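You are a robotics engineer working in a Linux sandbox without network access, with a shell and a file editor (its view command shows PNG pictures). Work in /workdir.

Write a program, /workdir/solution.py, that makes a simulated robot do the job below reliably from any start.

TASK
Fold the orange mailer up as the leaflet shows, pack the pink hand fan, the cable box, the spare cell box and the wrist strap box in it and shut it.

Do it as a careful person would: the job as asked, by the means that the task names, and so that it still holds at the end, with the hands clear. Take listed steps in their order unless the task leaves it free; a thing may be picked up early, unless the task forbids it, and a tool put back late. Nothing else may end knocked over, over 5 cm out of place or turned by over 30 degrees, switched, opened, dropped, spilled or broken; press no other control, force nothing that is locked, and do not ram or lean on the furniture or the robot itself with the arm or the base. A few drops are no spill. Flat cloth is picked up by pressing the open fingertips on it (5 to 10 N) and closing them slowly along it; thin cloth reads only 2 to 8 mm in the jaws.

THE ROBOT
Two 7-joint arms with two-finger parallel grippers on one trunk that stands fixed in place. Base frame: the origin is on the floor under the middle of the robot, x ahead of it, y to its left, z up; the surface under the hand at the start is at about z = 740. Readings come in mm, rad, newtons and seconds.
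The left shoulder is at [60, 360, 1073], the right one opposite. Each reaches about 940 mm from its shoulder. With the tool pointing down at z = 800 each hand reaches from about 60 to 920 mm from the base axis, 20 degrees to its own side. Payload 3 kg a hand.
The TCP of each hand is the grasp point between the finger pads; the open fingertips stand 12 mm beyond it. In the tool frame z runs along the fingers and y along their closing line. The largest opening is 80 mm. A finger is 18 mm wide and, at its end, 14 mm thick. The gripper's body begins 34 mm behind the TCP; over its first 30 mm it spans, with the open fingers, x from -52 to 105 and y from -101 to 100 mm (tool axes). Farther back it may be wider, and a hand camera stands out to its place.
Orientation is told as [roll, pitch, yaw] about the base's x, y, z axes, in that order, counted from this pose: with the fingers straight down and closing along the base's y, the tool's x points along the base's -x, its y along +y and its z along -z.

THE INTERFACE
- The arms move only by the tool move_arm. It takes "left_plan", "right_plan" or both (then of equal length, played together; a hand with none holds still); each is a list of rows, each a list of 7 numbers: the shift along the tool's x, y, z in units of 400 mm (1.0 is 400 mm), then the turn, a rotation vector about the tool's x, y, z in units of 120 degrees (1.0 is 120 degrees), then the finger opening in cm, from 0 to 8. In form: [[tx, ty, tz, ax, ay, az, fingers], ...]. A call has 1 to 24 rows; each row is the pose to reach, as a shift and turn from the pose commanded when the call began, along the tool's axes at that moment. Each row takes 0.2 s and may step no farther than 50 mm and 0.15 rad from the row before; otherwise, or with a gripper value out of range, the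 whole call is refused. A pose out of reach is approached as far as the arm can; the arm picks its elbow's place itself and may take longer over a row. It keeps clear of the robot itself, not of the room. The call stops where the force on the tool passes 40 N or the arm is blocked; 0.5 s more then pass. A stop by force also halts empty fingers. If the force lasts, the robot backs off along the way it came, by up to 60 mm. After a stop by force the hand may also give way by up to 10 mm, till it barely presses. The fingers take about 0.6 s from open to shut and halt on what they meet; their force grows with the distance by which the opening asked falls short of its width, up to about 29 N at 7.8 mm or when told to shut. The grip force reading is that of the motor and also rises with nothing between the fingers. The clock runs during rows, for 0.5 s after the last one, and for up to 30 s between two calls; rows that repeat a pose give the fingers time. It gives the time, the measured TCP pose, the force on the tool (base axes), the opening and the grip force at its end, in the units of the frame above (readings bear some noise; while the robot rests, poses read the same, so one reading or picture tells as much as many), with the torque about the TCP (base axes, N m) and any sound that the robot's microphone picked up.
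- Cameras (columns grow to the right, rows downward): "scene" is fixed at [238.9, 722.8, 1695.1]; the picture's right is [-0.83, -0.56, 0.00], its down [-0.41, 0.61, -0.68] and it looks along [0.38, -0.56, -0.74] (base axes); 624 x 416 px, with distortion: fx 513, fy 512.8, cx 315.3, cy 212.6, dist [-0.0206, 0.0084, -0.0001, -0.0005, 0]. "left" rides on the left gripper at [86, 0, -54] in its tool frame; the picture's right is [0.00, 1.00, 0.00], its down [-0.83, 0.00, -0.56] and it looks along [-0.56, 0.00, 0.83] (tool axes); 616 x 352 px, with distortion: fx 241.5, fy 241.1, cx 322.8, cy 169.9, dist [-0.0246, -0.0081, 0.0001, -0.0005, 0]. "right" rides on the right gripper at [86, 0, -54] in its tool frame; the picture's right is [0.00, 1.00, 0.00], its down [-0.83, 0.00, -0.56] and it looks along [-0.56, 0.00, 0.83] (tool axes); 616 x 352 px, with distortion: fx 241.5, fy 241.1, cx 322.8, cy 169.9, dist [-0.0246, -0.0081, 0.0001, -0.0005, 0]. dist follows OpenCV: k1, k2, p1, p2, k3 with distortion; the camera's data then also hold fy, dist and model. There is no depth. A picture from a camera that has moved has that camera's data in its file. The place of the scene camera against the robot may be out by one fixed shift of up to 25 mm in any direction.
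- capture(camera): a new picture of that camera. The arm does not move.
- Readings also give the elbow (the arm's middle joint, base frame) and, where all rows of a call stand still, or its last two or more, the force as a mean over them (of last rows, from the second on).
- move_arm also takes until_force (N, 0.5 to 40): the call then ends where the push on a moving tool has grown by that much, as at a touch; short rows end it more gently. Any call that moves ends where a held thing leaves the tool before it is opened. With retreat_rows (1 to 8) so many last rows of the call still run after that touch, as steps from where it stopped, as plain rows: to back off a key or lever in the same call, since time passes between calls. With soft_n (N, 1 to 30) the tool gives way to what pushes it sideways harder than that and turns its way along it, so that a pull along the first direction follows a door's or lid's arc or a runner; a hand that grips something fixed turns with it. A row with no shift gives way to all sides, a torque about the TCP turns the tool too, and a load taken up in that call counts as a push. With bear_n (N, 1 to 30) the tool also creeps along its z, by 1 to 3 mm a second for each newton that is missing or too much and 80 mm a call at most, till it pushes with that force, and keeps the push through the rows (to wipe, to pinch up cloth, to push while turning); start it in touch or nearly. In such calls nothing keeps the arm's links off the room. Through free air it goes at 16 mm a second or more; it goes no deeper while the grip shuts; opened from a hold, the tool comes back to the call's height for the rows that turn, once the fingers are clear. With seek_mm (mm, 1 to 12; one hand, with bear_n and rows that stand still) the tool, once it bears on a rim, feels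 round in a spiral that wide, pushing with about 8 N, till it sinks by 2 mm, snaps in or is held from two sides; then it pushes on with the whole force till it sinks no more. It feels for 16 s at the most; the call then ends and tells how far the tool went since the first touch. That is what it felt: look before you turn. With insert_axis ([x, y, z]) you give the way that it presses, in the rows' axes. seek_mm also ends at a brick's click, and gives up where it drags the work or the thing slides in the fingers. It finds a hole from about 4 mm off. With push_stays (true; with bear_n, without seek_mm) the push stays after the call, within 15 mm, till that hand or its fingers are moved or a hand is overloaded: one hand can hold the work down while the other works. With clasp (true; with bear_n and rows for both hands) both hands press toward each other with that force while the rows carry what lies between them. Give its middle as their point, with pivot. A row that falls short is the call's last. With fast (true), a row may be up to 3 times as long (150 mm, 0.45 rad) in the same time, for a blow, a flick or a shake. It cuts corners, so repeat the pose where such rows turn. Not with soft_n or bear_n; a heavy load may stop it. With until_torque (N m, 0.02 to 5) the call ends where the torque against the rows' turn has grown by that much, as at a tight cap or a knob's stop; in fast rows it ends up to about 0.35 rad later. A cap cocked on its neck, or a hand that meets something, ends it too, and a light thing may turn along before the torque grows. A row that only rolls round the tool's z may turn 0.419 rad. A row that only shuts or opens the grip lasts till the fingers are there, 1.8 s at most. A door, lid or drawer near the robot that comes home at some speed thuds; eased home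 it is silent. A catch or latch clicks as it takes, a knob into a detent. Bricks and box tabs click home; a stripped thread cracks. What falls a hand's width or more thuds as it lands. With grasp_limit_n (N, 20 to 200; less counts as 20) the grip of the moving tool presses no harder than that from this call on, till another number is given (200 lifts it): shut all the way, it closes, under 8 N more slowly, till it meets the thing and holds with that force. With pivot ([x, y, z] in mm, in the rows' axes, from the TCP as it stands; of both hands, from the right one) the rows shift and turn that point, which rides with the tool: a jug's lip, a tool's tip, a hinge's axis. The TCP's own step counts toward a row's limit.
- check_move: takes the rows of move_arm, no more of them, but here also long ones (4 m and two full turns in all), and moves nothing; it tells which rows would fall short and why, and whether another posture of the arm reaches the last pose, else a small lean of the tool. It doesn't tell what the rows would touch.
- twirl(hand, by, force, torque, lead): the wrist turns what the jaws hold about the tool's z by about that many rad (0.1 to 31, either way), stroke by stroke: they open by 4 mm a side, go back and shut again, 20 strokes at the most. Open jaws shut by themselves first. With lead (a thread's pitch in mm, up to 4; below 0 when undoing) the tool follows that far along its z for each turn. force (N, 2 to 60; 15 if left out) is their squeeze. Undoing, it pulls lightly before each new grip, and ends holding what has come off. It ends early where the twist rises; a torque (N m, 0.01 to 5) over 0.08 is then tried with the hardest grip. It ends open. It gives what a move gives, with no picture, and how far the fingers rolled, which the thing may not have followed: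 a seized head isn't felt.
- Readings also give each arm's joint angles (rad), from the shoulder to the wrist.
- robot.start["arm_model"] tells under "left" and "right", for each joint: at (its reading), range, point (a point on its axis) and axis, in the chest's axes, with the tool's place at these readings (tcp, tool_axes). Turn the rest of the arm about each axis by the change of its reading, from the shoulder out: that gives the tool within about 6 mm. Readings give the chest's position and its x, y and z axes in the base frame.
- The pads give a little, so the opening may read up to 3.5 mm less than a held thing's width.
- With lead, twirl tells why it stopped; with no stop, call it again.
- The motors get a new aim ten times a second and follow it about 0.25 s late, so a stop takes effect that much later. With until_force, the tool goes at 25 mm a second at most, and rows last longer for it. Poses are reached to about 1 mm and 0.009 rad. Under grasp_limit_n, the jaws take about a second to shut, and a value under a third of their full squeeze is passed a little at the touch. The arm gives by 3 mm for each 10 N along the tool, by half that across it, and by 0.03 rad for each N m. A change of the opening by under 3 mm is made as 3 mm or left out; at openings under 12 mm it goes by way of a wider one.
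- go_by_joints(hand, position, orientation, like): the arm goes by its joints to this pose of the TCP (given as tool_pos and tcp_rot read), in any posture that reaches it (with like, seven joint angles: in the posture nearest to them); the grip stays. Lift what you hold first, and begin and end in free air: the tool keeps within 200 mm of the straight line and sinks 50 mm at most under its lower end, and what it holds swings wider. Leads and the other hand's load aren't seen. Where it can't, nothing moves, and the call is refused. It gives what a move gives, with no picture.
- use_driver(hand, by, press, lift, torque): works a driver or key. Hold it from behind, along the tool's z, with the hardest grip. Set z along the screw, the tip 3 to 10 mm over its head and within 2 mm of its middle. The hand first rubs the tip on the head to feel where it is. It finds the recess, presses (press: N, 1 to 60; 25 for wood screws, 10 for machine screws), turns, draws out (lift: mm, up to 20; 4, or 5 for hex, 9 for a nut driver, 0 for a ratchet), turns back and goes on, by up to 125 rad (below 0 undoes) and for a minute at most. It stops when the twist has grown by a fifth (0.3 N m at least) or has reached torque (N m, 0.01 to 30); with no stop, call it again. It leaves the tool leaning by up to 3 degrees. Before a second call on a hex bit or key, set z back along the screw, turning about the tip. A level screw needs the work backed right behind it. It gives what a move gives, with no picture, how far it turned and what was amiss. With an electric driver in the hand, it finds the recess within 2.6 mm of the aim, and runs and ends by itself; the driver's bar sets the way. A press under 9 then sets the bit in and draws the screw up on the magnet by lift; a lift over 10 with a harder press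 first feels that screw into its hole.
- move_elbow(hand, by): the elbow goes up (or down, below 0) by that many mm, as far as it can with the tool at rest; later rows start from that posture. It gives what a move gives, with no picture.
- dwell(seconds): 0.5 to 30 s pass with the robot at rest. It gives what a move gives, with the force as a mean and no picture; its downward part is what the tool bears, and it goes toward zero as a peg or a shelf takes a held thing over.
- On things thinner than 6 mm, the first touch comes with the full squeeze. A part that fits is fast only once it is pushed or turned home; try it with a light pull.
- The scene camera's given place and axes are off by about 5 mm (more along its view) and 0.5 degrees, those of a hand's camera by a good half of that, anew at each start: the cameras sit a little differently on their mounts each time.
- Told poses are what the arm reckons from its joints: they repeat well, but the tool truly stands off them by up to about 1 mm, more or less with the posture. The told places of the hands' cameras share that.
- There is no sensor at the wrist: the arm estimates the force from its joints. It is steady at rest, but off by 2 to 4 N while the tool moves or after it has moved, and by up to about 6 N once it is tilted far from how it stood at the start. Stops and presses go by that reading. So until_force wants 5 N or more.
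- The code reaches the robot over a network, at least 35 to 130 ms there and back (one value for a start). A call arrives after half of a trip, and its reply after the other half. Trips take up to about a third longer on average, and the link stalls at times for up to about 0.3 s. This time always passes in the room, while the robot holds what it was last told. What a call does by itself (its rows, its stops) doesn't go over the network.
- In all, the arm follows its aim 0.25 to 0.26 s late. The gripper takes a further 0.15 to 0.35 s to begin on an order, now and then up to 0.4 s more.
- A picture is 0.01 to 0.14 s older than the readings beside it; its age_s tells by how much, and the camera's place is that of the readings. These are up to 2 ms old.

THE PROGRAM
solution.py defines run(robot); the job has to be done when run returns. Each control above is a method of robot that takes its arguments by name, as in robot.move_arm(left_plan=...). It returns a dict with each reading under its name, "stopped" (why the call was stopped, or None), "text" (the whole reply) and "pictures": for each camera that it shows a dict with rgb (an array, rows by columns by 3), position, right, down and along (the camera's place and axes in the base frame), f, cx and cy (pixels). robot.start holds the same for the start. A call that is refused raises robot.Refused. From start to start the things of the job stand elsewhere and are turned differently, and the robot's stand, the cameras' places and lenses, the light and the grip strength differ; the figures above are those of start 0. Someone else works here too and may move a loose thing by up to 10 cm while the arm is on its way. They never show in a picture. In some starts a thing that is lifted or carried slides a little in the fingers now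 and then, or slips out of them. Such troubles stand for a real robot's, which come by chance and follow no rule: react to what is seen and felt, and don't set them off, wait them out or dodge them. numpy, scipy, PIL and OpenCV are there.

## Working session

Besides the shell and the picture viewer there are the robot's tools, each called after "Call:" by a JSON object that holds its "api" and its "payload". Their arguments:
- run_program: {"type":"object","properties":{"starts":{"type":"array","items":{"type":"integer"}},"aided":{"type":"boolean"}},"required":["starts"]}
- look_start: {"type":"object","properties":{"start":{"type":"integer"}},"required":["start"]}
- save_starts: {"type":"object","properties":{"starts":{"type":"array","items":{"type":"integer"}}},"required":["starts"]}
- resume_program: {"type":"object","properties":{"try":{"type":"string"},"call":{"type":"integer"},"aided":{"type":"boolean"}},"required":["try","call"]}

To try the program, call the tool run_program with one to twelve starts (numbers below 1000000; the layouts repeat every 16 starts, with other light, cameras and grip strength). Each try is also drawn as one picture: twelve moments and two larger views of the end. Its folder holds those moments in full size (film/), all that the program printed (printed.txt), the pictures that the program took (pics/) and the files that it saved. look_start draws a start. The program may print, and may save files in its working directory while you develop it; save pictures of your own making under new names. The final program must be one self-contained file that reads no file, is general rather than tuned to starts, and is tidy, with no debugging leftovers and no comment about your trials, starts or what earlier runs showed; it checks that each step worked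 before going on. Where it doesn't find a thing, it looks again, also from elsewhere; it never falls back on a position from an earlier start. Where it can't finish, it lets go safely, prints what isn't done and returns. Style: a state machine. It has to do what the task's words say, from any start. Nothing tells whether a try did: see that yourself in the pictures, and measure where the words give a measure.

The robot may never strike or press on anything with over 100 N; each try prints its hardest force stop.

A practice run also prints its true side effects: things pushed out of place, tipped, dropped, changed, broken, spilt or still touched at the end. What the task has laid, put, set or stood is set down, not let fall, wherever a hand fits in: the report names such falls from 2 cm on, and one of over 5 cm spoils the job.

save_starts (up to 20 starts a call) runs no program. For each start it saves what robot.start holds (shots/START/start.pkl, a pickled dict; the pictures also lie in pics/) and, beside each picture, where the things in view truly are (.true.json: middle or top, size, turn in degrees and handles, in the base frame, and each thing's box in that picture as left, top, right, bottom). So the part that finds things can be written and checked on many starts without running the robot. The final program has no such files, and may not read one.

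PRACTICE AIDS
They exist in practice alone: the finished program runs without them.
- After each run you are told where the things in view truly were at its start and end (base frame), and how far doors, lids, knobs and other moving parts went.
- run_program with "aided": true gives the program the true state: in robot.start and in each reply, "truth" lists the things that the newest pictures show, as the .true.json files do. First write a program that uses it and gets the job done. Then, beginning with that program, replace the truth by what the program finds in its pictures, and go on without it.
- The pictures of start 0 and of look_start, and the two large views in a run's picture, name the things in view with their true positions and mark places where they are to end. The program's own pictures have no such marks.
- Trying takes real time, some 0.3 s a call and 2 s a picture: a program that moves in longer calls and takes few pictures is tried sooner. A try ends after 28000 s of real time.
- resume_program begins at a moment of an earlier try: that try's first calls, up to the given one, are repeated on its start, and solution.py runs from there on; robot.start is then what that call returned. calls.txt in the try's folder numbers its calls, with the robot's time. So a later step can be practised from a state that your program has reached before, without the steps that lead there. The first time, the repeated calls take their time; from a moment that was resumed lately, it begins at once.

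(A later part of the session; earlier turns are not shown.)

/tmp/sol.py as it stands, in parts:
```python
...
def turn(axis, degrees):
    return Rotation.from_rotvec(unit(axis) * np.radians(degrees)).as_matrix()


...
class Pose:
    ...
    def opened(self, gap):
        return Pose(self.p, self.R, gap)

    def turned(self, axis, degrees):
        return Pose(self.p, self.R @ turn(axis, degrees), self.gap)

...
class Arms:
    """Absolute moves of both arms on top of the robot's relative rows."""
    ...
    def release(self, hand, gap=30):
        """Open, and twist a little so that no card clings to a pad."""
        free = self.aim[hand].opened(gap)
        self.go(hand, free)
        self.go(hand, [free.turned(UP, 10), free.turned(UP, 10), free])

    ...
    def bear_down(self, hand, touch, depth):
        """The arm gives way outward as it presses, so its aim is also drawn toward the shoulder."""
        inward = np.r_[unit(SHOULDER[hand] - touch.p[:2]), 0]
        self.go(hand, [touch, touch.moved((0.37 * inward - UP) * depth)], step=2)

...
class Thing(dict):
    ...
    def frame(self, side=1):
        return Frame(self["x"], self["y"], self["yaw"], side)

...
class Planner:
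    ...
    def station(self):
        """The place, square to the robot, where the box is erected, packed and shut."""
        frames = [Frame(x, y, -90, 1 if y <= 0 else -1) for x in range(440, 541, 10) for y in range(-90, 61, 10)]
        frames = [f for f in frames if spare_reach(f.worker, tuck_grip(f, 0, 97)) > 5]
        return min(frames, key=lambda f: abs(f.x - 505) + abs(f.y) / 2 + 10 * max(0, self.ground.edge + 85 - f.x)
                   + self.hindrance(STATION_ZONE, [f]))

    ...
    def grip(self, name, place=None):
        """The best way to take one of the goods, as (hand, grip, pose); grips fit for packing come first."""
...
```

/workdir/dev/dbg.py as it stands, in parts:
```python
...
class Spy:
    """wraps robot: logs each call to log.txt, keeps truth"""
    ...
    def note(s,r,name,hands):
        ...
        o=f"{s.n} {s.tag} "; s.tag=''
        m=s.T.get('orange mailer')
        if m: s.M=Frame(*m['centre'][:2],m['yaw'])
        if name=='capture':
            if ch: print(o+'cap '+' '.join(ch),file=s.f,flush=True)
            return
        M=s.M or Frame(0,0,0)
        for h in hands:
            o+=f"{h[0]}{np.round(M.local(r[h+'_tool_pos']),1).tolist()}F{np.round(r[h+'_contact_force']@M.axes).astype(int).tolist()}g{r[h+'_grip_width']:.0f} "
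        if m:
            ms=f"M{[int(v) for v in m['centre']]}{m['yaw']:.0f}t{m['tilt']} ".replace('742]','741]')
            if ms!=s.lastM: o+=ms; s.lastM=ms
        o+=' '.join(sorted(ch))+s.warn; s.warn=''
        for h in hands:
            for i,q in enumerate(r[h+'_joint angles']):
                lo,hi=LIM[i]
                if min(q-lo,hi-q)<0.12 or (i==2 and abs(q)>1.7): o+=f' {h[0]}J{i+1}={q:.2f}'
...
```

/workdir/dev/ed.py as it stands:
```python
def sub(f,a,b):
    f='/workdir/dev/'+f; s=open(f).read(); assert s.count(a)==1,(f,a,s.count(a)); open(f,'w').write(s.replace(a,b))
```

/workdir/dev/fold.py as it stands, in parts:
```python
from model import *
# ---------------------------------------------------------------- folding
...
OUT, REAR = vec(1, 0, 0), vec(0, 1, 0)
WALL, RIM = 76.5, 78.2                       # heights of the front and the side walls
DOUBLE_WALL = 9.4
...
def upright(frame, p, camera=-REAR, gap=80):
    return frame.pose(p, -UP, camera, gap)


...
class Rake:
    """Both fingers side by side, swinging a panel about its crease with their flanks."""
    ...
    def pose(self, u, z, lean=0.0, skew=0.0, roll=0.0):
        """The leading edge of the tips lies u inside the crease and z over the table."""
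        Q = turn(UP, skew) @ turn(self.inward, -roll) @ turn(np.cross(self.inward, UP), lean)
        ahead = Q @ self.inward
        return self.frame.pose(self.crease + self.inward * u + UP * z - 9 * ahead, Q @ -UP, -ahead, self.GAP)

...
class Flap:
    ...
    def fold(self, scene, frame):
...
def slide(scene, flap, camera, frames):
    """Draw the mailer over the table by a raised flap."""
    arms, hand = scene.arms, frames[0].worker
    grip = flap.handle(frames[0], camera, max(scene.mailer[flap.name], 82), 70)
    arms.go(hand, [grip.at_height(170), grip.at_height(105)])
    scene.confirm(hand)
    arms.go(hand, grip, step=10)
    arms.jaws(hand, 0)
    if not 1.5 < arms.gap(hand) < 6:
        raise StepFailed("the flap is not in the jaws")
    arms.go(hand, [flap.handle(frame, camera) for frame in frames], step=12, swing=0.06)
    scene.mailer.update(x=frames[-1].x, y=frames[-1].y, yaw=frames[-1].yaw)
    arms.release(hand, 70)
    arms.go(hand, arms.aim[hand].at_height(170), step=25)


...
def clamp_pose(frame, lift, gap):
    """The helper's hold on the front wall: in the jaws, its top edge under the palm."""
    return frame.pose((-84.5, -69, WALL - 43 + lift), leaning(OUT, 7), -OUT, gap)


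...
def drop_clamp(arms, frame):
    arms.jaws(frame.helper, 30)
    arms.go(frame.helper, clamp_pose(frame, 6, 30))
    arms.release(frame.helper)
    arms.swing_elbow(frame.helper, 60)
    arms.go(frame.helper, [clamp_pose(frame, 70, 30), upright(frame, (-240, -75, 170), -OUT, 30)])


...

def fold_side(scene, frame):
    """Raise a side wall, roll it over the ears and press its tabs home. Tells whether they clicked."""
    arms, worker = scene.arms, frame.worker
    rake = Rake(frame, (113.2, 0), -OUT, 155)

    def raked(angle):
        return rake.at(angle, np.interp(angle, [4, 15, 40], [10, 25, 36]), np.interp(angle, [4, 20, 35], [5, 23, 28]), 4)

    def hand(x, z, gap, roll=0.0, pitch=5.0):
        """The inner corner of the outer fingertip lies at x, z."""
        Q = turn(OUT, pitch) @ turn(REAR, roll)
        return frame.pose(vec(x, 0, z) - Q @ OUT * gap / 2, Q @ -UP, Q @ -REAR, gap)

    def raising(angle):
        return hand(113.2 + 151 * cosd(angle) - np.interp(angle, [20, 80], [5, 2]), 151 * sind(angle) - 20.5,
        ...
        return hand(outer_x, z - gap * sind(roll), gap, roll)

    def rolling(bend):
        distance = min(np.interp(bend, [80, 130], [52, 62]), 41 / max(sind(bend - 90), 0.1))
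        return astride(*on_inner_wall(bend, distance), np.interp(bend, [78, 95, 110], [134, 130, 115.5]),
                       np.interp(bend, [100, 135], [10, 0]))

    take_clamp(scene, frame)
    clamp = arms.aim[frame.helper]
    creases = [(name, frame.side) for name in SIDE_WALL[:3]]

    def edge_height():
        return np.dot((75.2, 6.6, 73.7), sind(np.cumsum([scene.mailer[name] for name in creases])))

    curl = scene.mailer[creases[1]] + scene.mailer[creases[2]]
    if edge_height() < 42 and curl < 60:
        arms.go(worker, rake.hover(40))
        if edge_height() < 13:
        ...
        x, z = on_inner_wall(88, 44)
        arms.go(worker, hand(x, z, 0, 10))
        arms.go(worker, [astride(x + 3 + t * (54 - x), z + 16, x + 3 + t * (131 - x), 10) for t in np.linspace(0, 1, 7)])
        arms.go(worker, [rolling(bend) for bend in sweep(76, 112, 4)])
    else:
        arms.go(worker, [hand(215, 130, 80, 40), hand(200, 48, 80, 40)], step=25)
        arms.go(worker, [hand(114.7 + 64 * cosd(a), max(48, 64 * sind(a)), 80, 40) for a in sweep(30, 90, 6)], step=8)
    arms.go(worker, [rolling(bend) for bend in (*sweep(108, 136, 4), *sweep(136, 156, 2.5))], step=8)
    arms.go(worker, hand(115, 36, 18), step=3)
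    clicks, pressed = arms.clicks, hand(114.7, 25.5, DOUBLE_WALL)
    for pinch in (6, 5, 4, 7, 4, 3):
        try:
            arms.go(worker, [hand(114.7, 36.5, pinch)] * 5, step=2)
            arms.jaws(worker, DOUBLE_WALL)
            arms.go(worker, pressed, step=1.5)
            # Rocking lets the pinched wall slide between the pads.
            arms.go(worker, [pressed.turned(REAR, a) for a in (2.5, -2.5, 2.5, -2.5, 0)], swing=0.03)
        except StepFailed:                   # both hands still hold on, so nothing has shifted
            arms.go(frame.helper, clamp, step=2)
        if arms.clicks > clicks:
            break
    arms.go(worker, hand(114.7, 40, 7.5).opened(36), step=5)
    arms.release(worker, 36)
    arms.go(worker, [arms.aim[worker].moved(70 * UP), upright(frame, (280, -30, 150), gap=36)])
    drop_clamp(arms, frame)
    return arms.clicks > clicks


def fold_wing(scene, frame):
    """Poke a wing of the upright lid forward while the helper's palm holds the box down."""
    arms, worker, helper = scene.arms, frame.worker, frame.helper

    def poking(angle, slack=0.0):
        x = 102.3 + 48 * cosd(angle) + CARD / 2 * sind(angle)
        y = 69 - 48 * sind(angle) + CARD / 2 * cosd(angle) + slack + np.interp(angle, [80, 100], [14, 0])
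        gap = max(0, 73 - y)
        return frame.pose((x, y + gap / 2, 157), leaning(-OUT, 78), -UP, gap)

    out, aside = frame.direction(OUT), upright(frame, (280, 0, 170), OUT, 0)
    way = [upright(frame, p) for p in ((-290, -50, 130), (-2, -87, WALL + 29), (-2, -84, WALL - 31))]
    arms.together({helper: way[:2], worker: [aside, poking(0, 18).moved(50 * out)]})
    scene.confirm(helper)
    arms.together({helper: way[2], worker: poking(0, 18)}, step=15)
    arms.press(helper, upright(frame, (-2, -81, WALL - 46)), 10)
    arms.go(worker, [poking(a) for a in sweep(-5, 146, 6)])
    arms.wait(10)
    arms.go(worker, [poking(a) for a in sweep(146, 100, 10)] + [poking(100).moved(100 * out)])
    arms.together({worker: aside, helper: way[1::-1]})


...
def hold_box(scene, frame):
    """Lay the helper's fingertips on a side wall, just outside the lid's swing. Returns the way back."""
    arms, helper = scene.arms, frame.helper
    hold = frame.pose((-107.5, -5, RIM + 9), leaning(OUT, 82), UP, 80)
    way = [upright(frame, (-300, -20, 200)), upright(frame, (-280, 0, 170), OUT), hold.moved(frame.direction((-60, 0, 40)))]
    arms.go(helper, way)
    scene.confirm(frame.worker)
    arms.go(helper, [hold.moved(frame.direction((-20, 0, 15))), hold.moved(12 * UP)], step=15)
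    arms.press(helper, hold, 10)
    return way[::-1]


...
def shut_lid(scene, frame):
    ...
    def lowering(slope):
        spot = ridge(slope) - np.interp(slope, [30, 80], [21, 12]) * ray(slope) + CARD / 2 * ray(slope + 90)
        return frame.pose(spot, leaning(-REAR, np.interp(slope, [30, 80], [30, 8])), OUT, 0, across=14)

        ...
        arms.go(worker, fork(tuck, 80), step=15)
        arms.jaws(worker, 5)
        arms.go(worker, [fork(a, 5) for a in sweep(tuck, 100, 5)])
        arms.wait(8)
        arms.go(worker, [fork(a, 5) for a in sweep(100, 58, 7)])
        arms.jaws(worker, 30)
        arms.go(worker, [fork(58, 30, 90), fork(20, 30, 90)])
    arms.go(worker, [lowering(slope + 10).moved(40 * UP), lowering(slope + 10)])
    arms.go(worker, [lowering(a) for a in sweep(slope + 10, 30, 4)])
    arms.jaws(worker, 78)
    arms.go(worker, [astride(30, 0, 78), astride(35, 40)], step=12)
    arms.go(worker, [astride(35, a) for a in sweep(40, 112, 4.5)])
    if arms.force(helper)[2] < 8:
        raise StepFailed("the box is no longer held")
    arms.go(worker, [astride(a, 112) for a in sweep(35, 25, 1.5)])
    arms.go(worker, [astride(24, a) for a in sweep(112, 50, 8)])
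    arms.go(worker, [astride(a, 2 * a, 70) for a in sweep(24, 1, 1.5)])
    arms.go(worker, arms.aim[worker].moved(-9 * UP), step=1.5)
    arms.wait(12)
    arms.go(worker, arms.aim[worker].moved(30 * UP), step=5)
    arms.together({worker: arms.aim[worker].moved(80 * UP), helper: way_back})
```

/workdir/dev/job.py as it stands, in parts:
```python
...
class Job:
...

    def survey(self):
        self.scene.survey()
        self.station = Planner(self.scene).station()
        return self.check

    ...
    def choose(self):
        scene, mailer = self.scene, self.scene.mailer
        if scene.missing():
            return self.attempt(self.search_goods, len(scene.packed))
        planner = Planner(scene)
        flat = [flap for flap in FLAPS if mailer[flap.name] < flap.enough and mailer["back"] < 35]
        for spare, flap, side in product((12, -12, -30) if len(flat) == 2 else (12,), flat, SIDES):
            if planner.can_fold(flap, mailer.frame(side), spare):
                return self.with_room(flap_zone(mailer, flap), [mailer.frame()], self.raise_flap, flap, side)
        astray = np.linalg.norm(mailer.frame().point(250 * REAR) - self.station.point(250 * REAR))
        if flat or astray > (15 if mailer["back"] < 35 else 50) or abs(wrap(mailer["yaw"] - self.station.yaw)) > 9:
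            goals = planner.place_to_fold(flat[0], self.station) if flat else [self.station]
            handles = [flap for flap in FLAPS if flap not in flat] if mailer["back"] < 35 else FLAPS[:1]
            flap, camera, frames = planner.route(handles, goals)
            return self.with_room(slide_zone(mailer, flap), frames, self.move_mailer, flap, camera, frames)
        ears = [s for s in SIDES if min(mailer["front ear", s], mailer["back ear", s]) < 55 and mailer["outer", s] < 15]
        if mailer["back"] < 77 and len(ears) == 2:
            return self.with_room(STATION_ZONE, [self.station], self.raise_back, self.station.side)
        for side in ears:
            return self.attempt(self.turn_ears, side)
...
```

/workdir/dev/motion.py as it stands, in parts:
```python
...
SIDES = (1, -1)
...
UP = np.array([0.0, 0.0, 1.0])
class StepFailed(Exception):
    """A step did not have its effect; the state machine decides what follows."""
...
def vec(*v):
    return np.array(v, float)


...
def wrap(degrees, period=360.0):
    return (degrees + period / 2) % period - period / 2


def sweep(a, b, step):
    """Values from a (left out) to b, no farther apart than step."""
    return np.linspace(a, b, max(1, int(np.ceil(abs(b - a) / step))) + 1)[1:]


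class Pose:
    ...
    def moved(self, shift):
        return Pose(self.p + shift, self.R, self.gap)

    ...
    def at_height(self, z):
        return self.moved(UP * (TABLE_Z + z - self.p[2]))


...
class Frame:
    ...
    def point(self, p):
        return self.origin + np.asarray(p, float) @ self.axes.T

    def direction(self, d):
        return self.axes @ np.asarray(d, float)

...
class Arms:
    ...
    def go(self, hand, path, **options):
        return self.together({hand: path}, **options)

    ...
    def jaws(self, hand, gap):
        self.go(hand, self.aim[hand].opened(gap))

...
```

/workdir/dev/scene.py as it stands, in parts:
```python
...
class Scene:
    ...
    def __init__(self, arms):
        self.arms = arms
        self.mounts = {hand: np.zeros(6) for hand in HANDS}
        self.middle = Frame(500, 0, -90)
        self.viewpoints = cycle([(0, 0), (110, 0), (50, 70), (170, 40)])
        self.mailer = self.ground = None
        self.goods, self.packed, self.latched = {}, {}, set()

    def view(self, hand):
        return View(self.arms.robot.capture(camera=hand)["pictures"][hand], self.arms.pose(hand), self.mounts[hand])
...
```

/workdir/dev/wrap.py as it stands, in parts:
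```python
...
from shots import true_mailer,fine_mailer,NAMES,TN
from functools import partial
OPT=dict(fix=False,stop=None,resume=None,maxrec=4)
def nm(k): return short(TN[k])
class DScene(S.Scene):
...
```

```bash
cd /workdir/runs; awk '/^## 15 /{c=1} /^## 55/{c=0} c' 072_start79/log.txt | grep -v 'g80 r.*g80 $' | cut -c1-260; sed -n '/^2[3-7] /p;/^4[0-4] /p' 072_start79/joints.txt; grep -c leant 072*/log.txt; grep -h -o '![a-z].\{0,60\}' 072*/log.txt | sed 's/[0-9]\+/N/g' | sort | uniq -c | sort -rn | head -20
```

```text
## 15 raise_flap(front) t=28
16  l[-9.1,50.4,45.1]F[1,0,0]g80 r[11.4,-163.8,51.4]F[1,0,1]g50 
18  l[-9.9,50.2,23.4]F[0,-1,1]g80 
19  l[-9.8,50.4,17.8]F[1,0,21]g80 
20  r[11.7,-164.4,17.8]F[1,0,0]g50 
21  r[11.8,-164.4,12.2]F[0,2,6]g50 
22  r[11.9,-155.9,12.8]F[0,0,0]g50 
23  r[11.9,-153.7,12.9]F[0,-5,2]g50 
24  r[11.9,-153.2,12.9]F[0,-12,5]g50 
25  r[11.5,-153.6,17.0]F[1,-9,-1]g50 M[506,-148,741]-69t0 F=7 rsw-19
26  r[13.2,-38.8,56.6]F[-1,-3,1]g50 F=134 rJ6=-0.57 rsw-25
27  r[13.3,-33.5,49.8]F[-1,-6,8]g50 F=141 Lfe=-11 Rfe=-11 rJ6=-0.57 rsw-12 !right hand out of reach,approached as far as the arm can: row 2 (row 2: joint 6 at its end (1 is at the shoulder); short by 4.0 mm and 0.017 rad)
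## FAIL raise_flap(front): row 2 was out of reach
## 27 recover t=51
28  r[13.2,-33.4,49.5]F[-1,-5,7]g50 Lfe=-13 Rfe=-13 rJ6=-0.57 rsw-12
29  r[12.3,-53.9,96.8]F[0,0,0]g50 F=76 Lfe=-1 Rfe=-1 rJ6=-0.48
30  l[-10.2,49.0,17.8]F[2,2,19]g80 
31  l[-12.9,61.3,58.1]F[-1,-1,-1]g80 
32  l[-13.3,61.8,299.6]F[2,-2,0]g80 r[12.9,-53.7,297.5]F[-1,0,0]g50  rsw-17
34  r[253.4,-79.1,272.0]F[1,0,-2]g80 
  seen 506,-149,-70 agree 0.98 err -0.0,-1.1,-0.6 F=74/nan
## 38 raise_flap(front) t=66
39  l[-10.1,50.5,44.9]F[1,-1,1]g80 r[12.1,-117.0,105.8]F[-1,0,1]g50  rJ4=2.92
41  l[-10.4,50.0,23.6]F[0,-1,1]g80 
42  l[-10.7,50.0,17.8]F[2,-2,20]g80 
43  r[11.2,-118.3,65.5]F[0,1,0]g50 
44  r[12.6,-32.4,49.7]F[0,-6,7]g50 F=142 Lfe=-13 Rfe=-13 rJ6=-0.58 !right hand out of reach,approached as far as the arm can: row 13 (row 13: joint 6 at its end (1 is at the shoulder); short by 4.0 mm and 0.017 rad)
## FAIL raise_flap(front): row 13 was out of reach
## 44 recover t=78
45  r[12.6,-32.1,49.4]F[0,-5,7]g50 Lfe=-14 Rfe=-14 rJ6=-0.57
46  r[12.2,-52.7,95.6]F[0,0,0]g50 F=80 Lfe=-1 Rfe=-1 rJ6=-0.48
47  l[-10.7,50.0,17.8]F[1,-2,19]g80 
48  l[-14.1,64.0,58.7]F[0,-1,0]g80 
49  l[-14.6,64.5,299.8]F[0,0,0]g80 r[11.6,-52.0,297.2]F[0,0,0]g50  rsw-16
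51  r[253.4,-78.7,271.8]F[0,0,0]g80 
  seen 506,-148,-70 agree 0.98 err 0.1,-0.3,-0.6 F=78/nan
23 l [0.52, 0.98, 0.24, 1.41, 0.13, 0.96, -2.19] 12 r [0.13, 0.35, 0.09, 2.77, -0.94, 0.04, 0.76] 2
24 l [0.52, 0.98, 0.24, 1.41, 0.13, 0.96, -2.19] 12 r [0.12, 0.35, 0.11, 2.77, -0.93, 0.05, 0.76] 2
25 l [0.52, 0.98, 0.24, 1.41, 0.13, 0.96, -2.19] 12 r [0.96, 0.49, -0.71, 2.76, -1.17, -0.35, 1.14] -19
26 l [0.52, 0.98, 0.24, 1.41, 0.13, 0.96, -2.19] 12 r [1.11, 0.59, -0.78, 2.68, -0.64, -0.57, 0.8] -25
27 l [0.52, 0.98, 0.24, 1.41, 0.13, 0.96, -2.19] 12 r [0.79, 0.52, -0.4, 2.7, -0.23, -0.57, 0.37] -12
41 l [0.52, 0.97, 0.25, 1.4, 0.13, 0.98, -2.19] 12 r [0.03, 0.07, 0.6, 2.92, 0.7, -0.18, -0.44] 2
42 l [0.52, 0.98, 0.25, 1.41, 0.12, 0.96, -2.19] 12 r [0.03, 0.07, 0.6, 2.92, 0.7, -0.18, -0.44] 2
43 l [0.52, 0.98, 0.25, 1.41, 0.12, 0.96, -2.19] 12 r [0.01, 0.29, 0.58, 2.88, 0.64, -0.37, -0.44] 10
44 l [0.52, 0.98, 0.25, 1.41, 0.12, 0.96, -2.19] 12 r [0.3, 0.49, 0.18, 2.7, 0.22, -0.58, -0.13] 5
072_start64/log.txt:0
072_start66/log.txt:0
072_start72/log.txt:0
072_start73/log.txt:0
072_start74/log.txt:0
072_start78/log.txt:0
072_start79/log.txt:0
072_start84/log.txt:0
     18 !right hand out of reach,approached as far as the arm can: row
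     16 !left hand out of reach,approached as far as the arm can: row 
     14 !heard: click,click
      4 !stopped in row N (right hand): the force on the tool passed i
      4 !stopped in row N (left hand): the force on the tool passed it
      2 !stopped in row N (left hand): the held thing left the tool; t
      2 !stopped in row N (left hand): the force on the tool passed i
      1 !stopped in row N (right hand): the held thing left the tool; 
      1 !stopped in row N (right hand): the held thing left the tool;
      1 !stopped in row N (right hand): the force on the tool passed 
      1 !stopped in row N (left hand): the held thing left the tool; 
      1 !heard: click,click  !stopped in row N (right hand): the held 
      1 !heard: click,click  !stopped in row N (left hand): the held t
```

```bash
cd /workdir/runs; grep -h 'out of reach,' 072_start7[34]/log.txt | cut -c1-330 | head -8; grep -h 'out of reach,' 072*/log.txt | grep -o '(row.*' | sed 's/[0-9.]\+/N/g' | cut -c1-110 | sort | uniq -c;  grep -h -o 'HH-\?[0-9]*:[a-z/]*' 072*/log.txt | sort | uniq -c | sort -k2 | head -20; grep -h -o '[lr]J[0-9]=-\?[0-9]\.[0-9]' 072*/log.txt | cut -c2- | sort | uniq -c | tr '\n' ' '
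```

```text
131  l[-86.0,-69.0,51.6]F[0,0,1]g30  !left hand out of reach,approached as far as the arm can: row 1
164  r[84.8,-68.6,51.3]F[-1,0,0]g30  !right hand out of reach,approached as far as the arm can: row 1
212  l[-84.3,-68.2,51.4]F[0,0,1]g30  !left hand out of reach,approached as far as the arm can: row 1
261  r[85.0,-68.3,50.9]F[1,1,0]g30  !right hand out of reach,approached as far as the arm can: row 1
130  l[-84.7,-68.5,51.7]F[1,1,-2]g30  !left hand out of reach,approached as far as the arm can: row 1
162  r[85.4,-69.6,51.3]F[-1,-1,-1]g30  !right hand out of reach,approached as far as the arm can: row 1
213  l[-84.3,-69.4,51.3]F[0,1,0]g30  !left hand out of reach,approached as far as the arm can: row 1
269  r[83.9,-69.0,51.4]F[-1,0,-1]g30  !right hand out of reach,approached as far as the arm can: row 1
      2 (row N: joint N at its end (N is at the shoulder); short by N mm and N rad)
      5 HH10:body/wrist
      5 HH10:wrist/body
      2 HH11:body/wrist
      2 HH11:wrist/body
      1 HH12:body/pilot
      1 HH12:pilot/body
      3 HH13:body/pilot
      6 HH13:pilot/body
      2 HH14:block/body
      9 HH14:body/pilot
      6 HH14:pilot/body
      3 HH15:block/body
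      2 HH15:body/block
      2 HH15:body/pilot
      2 HH15:pilot/body
      2 HH7:block/body
      2 HH7:body/block
      5 HH8:block/body
      4 HH8:body/block
      1 HH8:body/wrist
      3 J3=1.7      14 J3=1.8      17 J3=1.9      11 J3=2.0      17 J3=2.1       8 J3=2.2       6 J3=2.3       3 J3=2.4       6 J3=2.5       4 J3=2.6      48 J4=2.9       4 J4=3.0       2 J6=-0.4       5 J6=-0.5       2 J7=1.9      11 J7=2.0 
```

```bash
cd /workdir/runs; grep -h -o '!.*out of reach,.*' 0[4-6]*/log.txt | cut -c58-220 | sort | uniq | awk 'NR%3==0' | head -12
```

```text
 row 1 (row 1: joint 2,7 at its end (1 is at the shoulder); short by 7.0 mm and 0.07 rad)  !right hand out of reach,approached as far as the arm can: row 1 (row 1:
 row 11 (row 11: joint 1,7 at its end (1 is at the shoulder); short by 8.0 mm and 0.0 rad)
 row 13 (row 13: the arm would meet the other arm; short by 6.0 mm and 0.0 rad)  !stops so far: 1,the hardest at 40 N
 row 17 (row 17: the arm would meet the other arm; short by 7.0 mm and 0.0 rad)
 row 2 (row 2: joint 2,7 at its end (1 is at the shoulder); short by 23.0 mm and 0.157 rad)
 row 5 (row 5: the arm would meet the other arm; short by 3.0 mm and 0.017 rad)
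 row 7 (row 7: the arm would meet the other arm; short by 6.0 mm and 0.035 rad)  !the left forearm leant on something,up to 16 N
: row 13 (row 13: the arm would meet the other arm; short by 4.0 mm and 0.105 rad)
: row 18 (row 18: the arm would meet the other arm; short by 7.0 mm and 0.0 rad)
: row 4 (row 4: joint 4 at its end (1 is at the shoulder); short by 15.0 mm and 0.0 rad)
```

```bash
cd /workdir/dev; python - <<'E'
from ed import sub
sub('fold.py','hold = frame.pose((-107.5, -5, RIM + 9)','hold = frame.pose((-109.5 - scene.hold_trim, -5, RIM + 9)')
sub('scene.py','''        self.goods, self.packed, self.latched = {}, {}, set()
''','''        self.goods, self.packed, self.latched = {}, {}, set()
        self.hold_trim = 0                   # how much farther out than it looks the held wall was felt to be
''')
sub('fold.py','''    arms.go(worker, [lowering(a) for a in sweep(slope + 10, 30, 4)])
''','''    try:
        arms.go(worker, [lowering(a) for a in sweep(slope + 10, 30, 4)], until_force=14)
    except StepFailed:                       # a wing has come down on the helper's fingers
        scene.hold_trim = min(scene.hold_trim + 2, 4)
        raise
''')
sub('fold.py','''        raise StepFailed("the box is no longer held")''','''        scene.hold_trim = max(scene.hold_trim - 2, -4)
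        raise StepFailed("the box is no longer held")''')
# loose clamp
sub('fold.py','''    clamp = arms.aim[frame.helper]
''','')
sub('fold.py','''    clicks, pressed = arms.clicks, hand(114.7, 25.5, DOUBLE_WALL)
''','''    # The box jerks as the wall snaps in, so the helper now gives it play.
    loose = clamp_pose(frame, 7, 6.5).moved(frame.direction(1.5 * REAR))
    arms.jaws(frame.helper, loose.gap)
    arms.go(frame.helper, loose, step=4)
    clicks, pressed = arms.clicks, hand(114.7, 25.5, DOUBLE_WALL)
''')
sub('fold.py','''        except StepFailed:                   # both hands still hold on, so nothing has shifted
            arms.go(frame.helper, clamp, step=2)
''','''        except StepFailed:                   # the wall is still in the jaws, so the work can go on
            arms.go(frame.helper, loose, step=2)
''')
# moving the erected box
sub('fold.py','''    arms.go(hand, [grip.at_height(170), grip.at_height(105)])
''','''    if scene.mailer["back"] > 35:
        arms.go(hand, grip.moved(frames[0].direction((240, -20, 0))).at_height(170))
    arms.go(hand, [grip.at_height(170), grip.at_height(105)])
''')
sub('job.py','''        astray = np.linalg.norm(mailer.frame().point(250 * REAR) - self.station.point(250 * REAR))
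        if flat or astray > (15 if mailer["back"] < 35 else 50) or abs(wrap(mailer["yaw"] - self.station.yaw)) > 9:
''','''        if flat or self.astray():
''')
sub('job.py','''    def survey(self):''','''    def astray(self):
        """Whether the mailer needs bringing to the station; once a wing is in, its handle is out of reach."""
        mailer = self.scene.mailer
        mark, play, spin = (250 * REAR, 15, 9) if mailer["back"] < 35 else (MIDDLE, 45, 14)
        shift = np.linalg.norm(mailer.frame().point(mark) - self.station.point(mark))
        wings_in = max(mailer["wing", side] for side in SIDES) > 30
        return not wings_in and (shift > play or abs(wrap(mailer["yaw"] - self.station.yaw)) > spin)

    def survey(self):''')
sub('motion.py','''        short = re.findall(r"(left|right) hand out of reach\\D*(\\d+)", self.reading["text"])
        if short:
''','''        short = re.findall(r"(left|right) hand out of reach\\D*(\\d+)", self.reading["text"])
        if any(np.linalg.norm(self.pose(hand).p - self.aim[hand].p) > 9 or int(row) < len(rows[hand]) for hand, row in short):
''')
E
python -c "import wrap"; ls ../runs/072_start78/state* | tr '\n' ' '; ./use "resume=('072_start78',224),stop='pack',maxrec=3"
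```

```text
../runs/072_start78/state015.pkl ../runs/072_start78/state029.pkl ../runs/072_start78/state051.pkl ../runs/072_start78/state071.pkl ../runs/072_start78/state083.pkl ../runs/072_start78/state101.pkl ../runs/072_start78/state119.pkl ../runs/072_start78/state132.pkl ../runs/072_start78/state160.pkl ../runs/072_start78/state192.pkl ../runs/072_start78/state224.pkl ../runs/072_start78/state279.pkl ../runs/072_start78/state332.pkl ../runs/072_start78/state361.pkl ../runs/072_start78/state377.pkl ../runs/072_start78/state399.pkl ../runs/072_start78/state428.pkl ../runs/072_start78/state457.pkl ../runs/072_start78/state485.pkl ../runs/072_start78/state502.pkl ../runs/072_start78/state519.pkl ../runs/072_start78/state555.pkl 
```

Call:
{"api": "resume_program", "payload": {"try": "072_start78", "call": 224, "aided": true}}

```text
start 78: the program ran to its end; ended at 756 s after 171 calls; force stops 1, the hardest at 40 N; side effects: none; picture: runs/073_start78/film.png
truly, at the start (base frame, mm): orange mailer middle [415.0, -29.0, 741.0], turned -78.0 degrees; pink hand fan middle [422.0, 288.0, 765.0], turned -11.0 degrees; orange mailer inside top [418.0, -28.0, 743.0], turned -78.0 degrees; cable box middle [707.0, -285.0, 750.0], turned -163.0 degrees; spare cell box middle [678.0, -428.0, 752.0], turned -146.0 degrees; wrist strap box middle [437.0, -384.0, 749.0], turned 53.0 degrees; orange mailer right inner wall middle [464.0, -256.0, 741.0], turned to 0.0 degrees (shut 90.0, open 0.0); orange mailer right wall top middle [455.0, -216.0, 741.0], turned to 0.0 degrees (shut 90.0, open 0.0); orange mailer right outer wall middle [447.0, -176.0, 741.0], turned to -0.0 degrees (shut 90.0, open 0.0); orange mailer back wall middle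 [519.0, -6.0, 741.0], turned to -0.0 degrees (shut 90.0, open 0.0); orange mailer left back ear middle [487.0, 132.0, 741.0], turned to 0.0 degrees (shut 90.0, open 0.0); orange mailer right back ear middle [548.0, -145.0, 741.0], turned to 0.0 degrees (shut 90.0, open 0.0); orange mailer left outer wall middle [382.0, 119.0, 741.0], turned to 0.0 degrees (shut 90.0, open 0.0); orange mailer lid middle [621.0, 16.0, 741.0], turned to -0.0 degrees (shut 90.0, open 0.0); orange mailer right front ear middle [342.0, -189.0, 741.0], turned to -0.0 degrees (shut 90.0, open 0.0); orange mailer left lid wing middle [594.0, 144.0, 741.0], turned to 0.0 degrees (shut 90.0, open 0.0)
truly, at the end (base frame, mm): orange mailer middle [442.0, -32.0, 741.0], turned -88.0 degrees; pink hand fan middle [469.0, 417.0, 765.0], turned -12.0 degrees; orange mailer inside top [446.0, -32.0, 743.0], turned -88.0 degrees; cable box middle [707.0, -285.0, 750.0], turned -163.0 degrees; spare cell box middle [678.0, -428.0, 752.0], turned -146.0 degrees; wrist strap box middle [437.0, -384.0, 749.0], turned 53.0 degrees; orange mailer left lid wing middle [508.0, 101.0, 885.0], turned to 0.0 degrees (shut 90.0, open 0.0); orange mailer right lid wing middle [518.0, -159.0, 885.0], turned to 0.2 degrees (shut 90.0, open 0.0); orange mailer right wall top middle [447.0, -142.0, 817.0], turned to 88.7 degrees (shut 90.0, open 0.0); orange mailer left wall top middle [438.0, 78.0, 817.0], turned to 88.9 degrees (shut 90.0, open 0.0); orange mailer tuck flap middle [512.0, -29.0, 985.0], turned to 3.1 degrees (shut 90.0, open 0.0); orange mailer right outer wall middle [447.0, -145.0, 779.0], turned to 89.6 degrees (shut 90.0, open 0.0); orange mailer left outer wall middle [438.0, 82.0, 779.0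], turned to 89.6 degrees (shut 90.0, open 0.0); orange mailer right inner wall middle [446.0, -138.0, 780.0], turned to 90.7 degrees (shut 90.0, open 0.0); orange mailer left inner wall middle [438.0, 74.0, 780.0], turned to 90.6 degrees (shut 90.0, open 0.0); orange mailer lid middle [513.0, -29.0, 884.0], turned to 0.1 degrees (shut 90.0, open 0.0)
truly, parts that move: orange mailer right inner wall turns from 90 (shut) to 0 (open) degrees: 0 at the start, 0 to 110.9 on the way, 90.7 at the end; orange mailer right wall top turns from 90 (shut) to 0 (open) degrees: 0 at the start, 0 to 89.9 on the way, 88.7 at the end; orange mailer right outer wall turns from 90 (shut) to 0 (open) degrees: -0 at the start, -0 to 90.4 on the way, 89.6 at the end; orange mailer back wall turns from 90 (shut) to 0 (open) degrees: -0 at the start, -0 to 145.7 on the way, 89.2 at the end; orange mailer left back ear turns from 90 (shut) to 0 (open) degrees: 0 at the start, -22.5 to 141.3 on the way, 89.6 at the end; orange mailer right back ear turns from 90 (shut) to 0 (open) degrees: 0 at the start, -22.5 to 141.9 on the way, 89.6 at the end; orange mailer left outer wall turns from 90 (shut) to 0 (open) degrees: 0 at the start, 0 to 90.3 on the way, 89.6 at the end; orange mailer lid turns from 90 (shut) to 0 (open) degrees: -0 at the start, -0.1 to 8.2 on the way, 0.1 at the end
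```

```bash
cd /workdir; dev/l | grep -v 'g80 r.*g80 $' | grep -E 'top|seen|##|!|g[67] ' | cut -c1-130
```

```text
0  l[-305.1,47.4,271.9]F[0,0,0]g80 r[301.0,47.0,271.5]F[-1,0,-1]g80 M[443,-32,741]-90t0 Lbe=83 Rbe=84 Rfe=87 tuck=3 !taken
## 224 lock_side(1) t=439
237  r[281.1,-3.0,18.8]F[11,0,0]g50 M[445,-29,741]-90t0 Rin=2 Rtop=3 rsw13
238  r[197.4,-2.6,115.7]F[0,0,0]g50 Rin=11 Rout=46 Rtop=17 rsw42
240  r[298.2,-4.0,112.0]F[-2,-1,0]g50 Rin=4 Rout=21 Rtop=8
243  r[79.5,-2.7,146.0]F[-1,0,0]g46 Rbe=89 Rfe=89 Rin=9 Rout=87 Rtop=15
244  r[51.8,-3.1,100.5]F[-2,-1,4]g34 Rbe=96 Rin=17 Rout=90 Rtop=68 HH10:wrist/body
245  r[68.4,-2.5,96.9]F[0,1,3]g0 Rbe=97 Rin=15 Rtop=70
246  r[98.8,-3.4,105.7]F[-3,0,2]g79 Rbe=89 Rin=13 Rout=86 Rtop=64
247  r[87.2,-3.0,68.5]F[-3,1,2]g62 B=82 Rbe=93 Rin=44 Rout=89 Rtop=69
248  r[101.7,-3.0,49.9]F[-5,-1,2]g29 B=84 Rbe=89 Rin=78 Rtop=77
250  l[-87.5,-68.9,43.9]F[1,1,-1]g6 M[444,-30,741]-90t0  lsw19
251  l[-87.1,-68.0,52.5]F[0,-1,-2]g6 M[445,-31,741]-90t0  lsw19
252  r[110.1,-2.8,48.4]F[0,-1,1]g9 M[445,-32,741]-90t0 Rin=110 Rout=90 Rtop=70
266  r[109.0,-1.5,47.1]F[5,-6,28]g10 M[446,-33,741]-91t0 Rin=110 Rtop=69
270  r[109.1,-0.9,46.0]F[9,-5,26]g12 M[445,-33,741]-91t0 Rin=100 Rtop=80 !heard: click,click
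271  r[109.1,-0.1,44.8]F[8,-2,24]g12 Rin=90 Rtop=90
272  r[109.0,-0.6,51.2]F[-1,-1,0]g36 Rtop=89
280  l[-86.7,-71.4,51.5]F[0,0,0]g30  !left hand out of reach,approached as far as the arm can: row 1
  seen 446,-33,-91 agree 0.97 err 0.9,0.4,-0.5 Rfe=90/90 Rbe=90/90 Rout=90/90 Rtop=90/89 Rin=90/90
## 289 lock_side(-1) t=564
302  l[-280.1,-2.5,18.7]F[-10,0,0]g50 Lin=4 Ltop=4 lsw13
303  l[-196.3,-2.5,116.6]F[-2,0,-1]g50 M[446,-35,741]-92t0 Lin=23 Lout=43 Ltop=14 lsw41
304  l[-196.5,-2.4,116.4]F[-2,0,-1]g50 r[85.3,-69.4,43.6]F[1,2,26]g3 Lin=22 Lout=44 Ltop=14 lsw41 rsw16
305  l[-298.9,-3.3,112.2]F[1,0,0]g50 M[446,-34,741]-92t0 Lin=12 Lout=20 Ltop=6
308  l[-78.6,-2.1,145.8]F[-2,0,1]g45 Lin=19 Ltop=11
309  l[-50.9,-2.2,100.1]F[1,0,5]g34 Lbe=90 Lfe=90 Lin=31 Lout=90 Ltop=57 HH8:body/wrist
310  l[-67.8,-2.2,97.2]F[1,2,3]g0 Lin=25 Ltop=62
311  l[-98.9,-1.0,105.4]F[2,0,2]g79 M[446,-34,741]-91t0 Lin=23 Lout=85 Ltop=56
312  l[-86.9,-0.6,68.4]F[0,0,4]g63 Lin=28 Lout=88 Ltop=84
313  l[-101.9,0.4,49.7]F[5,0,0]g29 M[445,-34,741]-91t0 Lin=56 Lout=90 Ltop=99
314  l[-105.0,0.4,49.8]F[7,-2,6]g22 Lin=64 Lout=89 Ltop=98
315  r[85.1,-70.3,43.4]F[-2,-1,0]g6 M[445,-33,741]-91t0  rsw16
316  r[86.1,-68.7,52.1]F[-2,-1,-1]g6 M[446,-32,741]-91t0  rsw17
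317  l[-105.2,-0.1,49.9]F[3,0,3]g20 M[446,-27,741]-91t0 Lin=69 Ltop=94
319  l[-104.3,-0.1,49.4]F[-3,-8,31]g20 Lin=74 Lout=90 Ltop=90
321  l[-105.8,1.3,48.8]F[0,1,1]g18 M[445,-26,743]-91t1 Lin=86 Ltop=82
323  l[-105.9,1.3,46.9]F[-9,-5,26]g18 M[445,-27,741]-91t0 Lin=89 Ltop=79
325  l[-107.1,1.1,48.2]F[-1,2,1]g16 M[445,-27,743]-91t1 Lin=94 Ltop=77
327  l[-106.3,1.5,46.4]F[-11,-6,26]g16 M[445,-27,741]-91t0 Lin=96 Ltop=74
329  l[-107.3,4.0,48.6]F[-2,2,-1]g14 M[444,-28,741]-90t0 Lin=100 Ltop=73
333  l[-110.2,5.1,48.1]F[1,1,0]g9 M[443,-30,741]-90t0 Lin=109 Ltop=71
334  l[-110.4,4.9,48.7]F[0,0,0]g10 Lin=110 Ltop=69
337  l[-110.3,5.2,47.8]F[1,-1,0]g9 M[443,-30,741]-90t0 Ltop=71
338  l[-110.3,4.0,48.7]F[-1,0,0]g10 M[444,-30,741]-90t0 Ltop=69
341  l[-104.3,3.6,51.2]F[1,0,0]g37 M[444,-26,741]-90t0 Lin=84 Lout=88 Ltop=70
344  l[-273.1,-17.2,162.0]F[2,-1,1]g36 M[444,-25,741]-89t0 Ltop=53
349  r[82.2,-69.5,50.9]F[-2,1,1]g30  !right hand out of reach,approached as far as the arm can: row 1
  seen 443,-32,-89 agree 0.95 err 1.5,0.4,-0.7 Lfe=75/88 Lbe=75/86 Lout=68/51 Ltop=66/53 Lin=75/61
## 358 lock_side(-1) t=696
369  l[-102.3,-0.9,50.0]F[1,1,2]g28 Lin=84 Ltop=74
370  l[-107.5,-0.9,48.7]F[3,1,2]g18 Lin=93 Ltop=78
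371  r[86.3,-69.1,44.0]F[-2,-1,1]g6 M[442,-32,741]-89t0  rsw20
372  r[85.0,-68.1,52.3]F[-1,-1,0]g6 M[442,-32,741]-88t0 Lin=91 rsw20
373  l[-109.8,0.3,48.8]F[1,0,2]g10 M[443,-30,741]-88t0 Lin=109 Lout=90 Ltop=69
375  l[-109.7,0.1,46.7]F[1,1,1]g19 Lin=100 Ltop=79 !stopped in row 2 (left hand): the held thing left the tool; the commanded pose
376  l[-109.4,-0.1,45.0]F[-4,-5,22]g11 r[85.6,-69.2,52.5]F[-1,0,-1]g6 M[443,-31,741]-88t0 Lin=92 Ltop=88 rsw20 !heard: click,click
377  l[-109.7,1.0,44.9]F[-5,-3,22]g11 Lin=91 Ltop=90
386  r[84.0,-69.3,51.0]F[-2,0,0]g30  !right hand out of reach,approached as far as the arm can: row 1
  seen 444,-32,-88 agree 0.96 err 2.3,0.4,-0.2 Lfe=90/90 Lbe=90/90 Lout=90/90 Ltop=90/89 Lin=90/91
## 395 pack(hand fan) t=756
```

```bash
cd /workdir; sed -n '/^24[89] /p;/^2[56][0-9] /p;/^27[01] /p' runs/073_start78/log.txt | cut -c1-110; cat > dev/latch.py <<'E'
import glob,re,sys
for f in sorted(sum([glob.glob(f'/workdir/runs/{a}*/log.txt') for a in sys.argv[1:]],[])):
    A={};st='';o='';on=False
    for l in open(f):
        if l.startswith('## '): 
            st=l; on=False; done=False
            continue
        A.update({k:int(v) for k,v in re.findall(r' (\w+)=(-?\d+)(?= |$)',l)})
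        m=re.search(r'lock_side\((-?1)\)',st)
        if not m or done: continue
        S,h=('R','r') if m[1]=='1' else ('L','l')
        p=re.search(h+r'\[(\S+?),\S+?,(\S+?)\]F\[\S+?,\S+?,(\S+?)\]g(\d+)',l)
        if not p: continue
        if not on and 98<abs(float(p[1]))<112 and float(p[2])<53: on=True; o+=f'\n   {S} B{A.get("B")}:'; last=None; n0=int(l.split()[0])
        if on:
            s=f'{A.get(S+"top")}/{A.get(S+"in")}'+('P' if int(p[3])>12 else '')
            if s!=last: o+=' '+s
            last=s
            if 'click' in l: o+=f' CLICK@{int(l.split()[0])-n0}'; done=True
    print(f.split('/')[-2],o)
E
python dev/latch.py 072 073 | cut -c1-200
```

```text
248  r[101.7,-3.0,49.9]F[-5,-1,2]g29 B=84 Rbe=89 Rin=78 Rtop=77
249  r[107.4,-2.7,48.3]F[-5,0,1]g18 Rin=92
250  l[-87.5,-68.9,43.9]F[1,1,-1]g6 M[444,-30,741]-90t0  lsw19
251  l[-87.1,-68.0,52.5]F[0,-1,-2]g6 M[445,-31,741]-90t0  lsw19
252  r[110.1,-2.8,48.4]F[0,-1,1]g9 M[445,-32,741]-90t0 Rin=110 Rout=90 Rtop=70
253  r[109.0,-2.8,48.5]F[0,-2,0]g11 M[445,-33,741]-90t0 Rin=108
254  r[108.4,-2.7,47.0]F[7,-5,30]g11 Rbe=91
255  r[108.4,-2.4,47.1]F[7,-3,28]g11 F=88
256  r[110.1,-0.8,48.2]F[-4,0,0]g9 M[445,-33,741]-91t0 Rbe=90 Rin=111
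257  r[109.8,-0.7,48.2]F[-3,0,1]g10 Rin=110
258  r[108.6,-0.9,46.8]F[6,-4,28]g11 
259  r[108.5,-0.6,46.9]F[7,-5,28]g11 
260  r[109.7,-0.6,47.8]F[-2,0,-1]g9 F=88
261  r[109.5,-1.2,48.7]F[-2,0,0]g10 M[445,-34,741]-91t0 
262  r[109.0,-1.7,46.8]F[9,-3,28]g11 M[446,-33,741]-91t0 Rbe=91 Rfe=91
263  r[108.8,-1.4,46.9]F[6,-4,28]g12 
264  r[109.5,-1.8,48.1]F[-1,0,-1]g9 M[446,-32,741]-91t0 Rbe=90 Rfe=90
265  r[109.8,-1.8,48.3]F[-2,0,-2]g9 Rin=111
266  r[109.0,-1.5,47.1]F[5,-6,28]g10 M[446,-33,741]-91t0 Rin=110 Rtop=69
267  r[108.9,-0.5,47.0]F[7,-2,28]g10 
268  r[110.1,-0.9,48.0]F[-2,2,0]g9 M[445,-33,741]-91t0 Rin=111
269  r[109.5,-1.2,48.0]F[-1,1,-1]g10 M[445,-34,741]-91t0 
270  r[109.1,-0.9,46.0]F[9,-5,26]g12 M[445,-33,741]-91t0 Rin=100 Rtop=80 !heard: click,click
271  r[109.1,-0.1,44.8]F[8,-2,24]g12 Rin=90 Rtop=90
072_start64 
   R B83: 9/86 9/97 9/111 9/103P 9/91P CLICK@5
   L B88: 99/57 96/67 73/101 77/102 81/100 CLICK@4
072_start66 
   R B82: 62/93 62/105 62/117 62/118 69/110P 70/110 67/112 80/100P CLICK@9
   L B88: 99/56 98/65 86/80 83/85 83/85P 82/87P 71/109 69/109 69/109P 71/109 69/109 69/109P 69/110P 70/110 69/110 69/110P 71/109 69/109 69/110P 77/103 87/93P CLICK@24
072_start72 
   R B84: 76/80 76/92 69/111 69/110 69/110P 74/106 80/99P CLICK@8
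   L B88: 99/58 96/66 74/98 71/103 71/104P 70/105P 76/104 77/103 90/90P CLICK@8
072_start73 
   R B84: 77/80 77/92 69/111 78/101P 84/96 CLICK@5
   L B88: 100/55 98/64 76/96 76/104 80/100 CLICK@4
072_start74 
   R B85: 93/63 95/68 75/97 74/100 74/100P 74/107 75/105 86/94P CLICK@8
   L B88: 99/54 99/63 95/68 93/71 93/71P 92/72P 79/90 78/93 75/96P 77/103 80/101 89/91P CLICK@13
072_start78 
   R B84: 78/78 80/88 69/110 69/110P 70/110 69/110 69/110P 69/110 80/99P CLICK@12
   L B88: 99/56 99/64 94/70 89/76 88/78P 87/80P 78/102 80/100 89/91P CLICK@10
072_start79 
   R B85: 94/62 92/72 70/110 69/110 69/110P 71/110 69/110 69/110P 90/90P CLICK@13
   L B88: 99/56 96/67 78/92 70/106 70/106P 70/107P 76/104 78/103 83/97P CLICK@8
072_start84 
   R B84: 77/81 76/94 75/105 82/97P CLICK@4
   L B88: 100/56 96/67 73/100 70/105 70/107P 75/105 77/103 84/96P CLICK@8
073_start78 
   R B84: 77/78 77/92 70/110 70/108 70/108P 70/111 70/110 70/110P 70/110 70/110P 70/110 70/111 69/110P 69/111 80/100P CLICK@22
   L B88: 99/56 98/64 94/69 90/74P 90/75P 82/86 79/89P 77/94 74/96P 73/100 73/101P 71/109 69/110 69/110P 71/110 69/110 69/110P 70/84 70/82 53/82 53/61
   L B88: 74/84 78/93 69/109 79/100 88/92P CLICK@7
```

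```bash
cd /workdir/dev; python - <<'E'
from ed import sub
s=open('fold.py').read()
a=s.index('    arms.go(worker, hand(115, 36, 18), step=3)'); b=s.index('def fold_wing')
s=s[:a]+'''    arms.go(worker, hand(115, 36, 18), step=3)
    latched = latch_side(arms, frame)
    arms.go(worker, hand(114.7, 40, 7.5).opened(36), step=5)
    arms.release(worker, 36)
    arms.go(worker, [arms.aim[worker].moved(70 * UP), upright(frame, (280, -30, 150), gap=36)])
    drop_clamp(arms, frame)
    return latched


'''+s[b:]
s=s.replace('''    def hand(x, z, gap, roll=0.0, pitch=5.0):
        """The inner corner of the outer fingertip lies at x, z."""
        Q = turn(OUT, pitch) @ turn(REAR, roll)
        return frame.pose(vec(x, 0, z) - Q @ OUT * gap / 2, Q @ -UP, Q @ -REAR, gap)

''','').replace('''    rake = Rake(frame, (113.2, 0), -OUT, 155)
''','''    rake, hand = Rake(frame, (113.2, 0), -OUT, 155), partial(side_pose, frame)
''').replace('from model import *','from functools import partial\nfrom model import *')
s=s.replace('''def fold_side(scene, frame):''','''def side_pose(frame, x, z, gap, roll=0.0, pitch=5.0):
    """The jaws across a side wall, with the inner corner of the outer fingertip at x, z."""
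    Q = turn(OUT, pitch) @ turn(REAR, roll)
    return frame.pose(vec(x, 0, z) - Q @ OUT * gap / 2, Q @ -UP, Q @ -REAR, gap)


def latch_side(arms, frame, gaps=(8.5, 7.5, 9.2, 8, 7, 9.4), bias=1.0, depth=11):
    """Pinch the rolled wall upright and press it down with the palm. Tells whether its tabs clicked."""
    worker, clicks = frame.worker, arms.clicks
    pinch = side_pose(frame, 114.7, 36.5, DOUBLE_WALL)
    # The box jerks as the wall snaps in, so the helper gives it play.
    loose = clamp_pose(frame, 7, 6.5).moved(frame.direction(1.5 * REAR))
    arms.jaws(frame.helper, loose.gap)
    for gap in gaps:
        with suppress(StepFailed):           # the wall is still in the jaws, so the work can go on
            arms.go(frame.helper, loose, step=4)
            for _ in range(5):
                arms.go(worker, [pinch.opened(4)] * 5, step=2)
                if arms.gap(worker) < DOUBLE_WALL + 0.3:
                    break
                arms.jaws(worker, arms.gap(worker) + 5)
            arms.jaws(worker, gap)
            arms.bear_down(worker, pinch.opened(gap).moved(frame.direction(bias * OUT)), depth)
            # Rocking lets the pinched wall slide between the pads.
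            arms.go(worker, [arms.aim[worker].turned(REAR, a) for a in (2.5, -2.5, 2.5, -2.5, 0)], swing=0.03)
            if arms.clicks > clicks:
                break
    return arms.clicks > clicks


def fold_side(scene, frame):''').replace('from functools import partial\n','from functools import partial\nfrom contextlib import suppress\n')
open('fold.py','w').write(s)
sub('dbg.py',"g{r[h+'_grip_width']:.0f} ","g{r[h+'_grip_width']:.{int(7<r[h+'_grip_width']<13)}f} ")
E
cat > exp_latch.py <<'E'
from wrap import *
import fold
def mk(tr,n,side,**kw):
    def run(robot):
        spy=Spy(robot); d=pickle.load(open(f'/workdir/runs/{tr}/state{n:03d}.pkl','rb')); fr=d['scene']['mailer'].frame(side)
        arms=Arms(spy); arms.aim[fr.worker]=fold.side_pose(fr,115,36,18); arms.aim[fr.helper]=fold.clamp_pose(fr,7,6.5).moved(fr.direction(1.5*fold.REAR))
        print(fold.latch_side(arms,fr,**kw))
    return run
E
cat > ../solution.py <<'E'
import sys
sys.path.insert(0,'/workdir/dev')
from exp_latch import mk
run=mk('072_start78',224,1)
E
sed -n '1,2p;248,253p' ../runs/073_start78/calls.txt; tail -1 ../runs/073_start78/calls.txt
```

```text
1 2.2 s move_arm
2 2.3 s capture
248 490.1 s move_arm
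249 491.6 s move_arm
250 494.1 s move_arm
251 495.7 s move_arm
252 497.7 s move_arm
253 499.2 s move_arm
395 756.4 s capture
```

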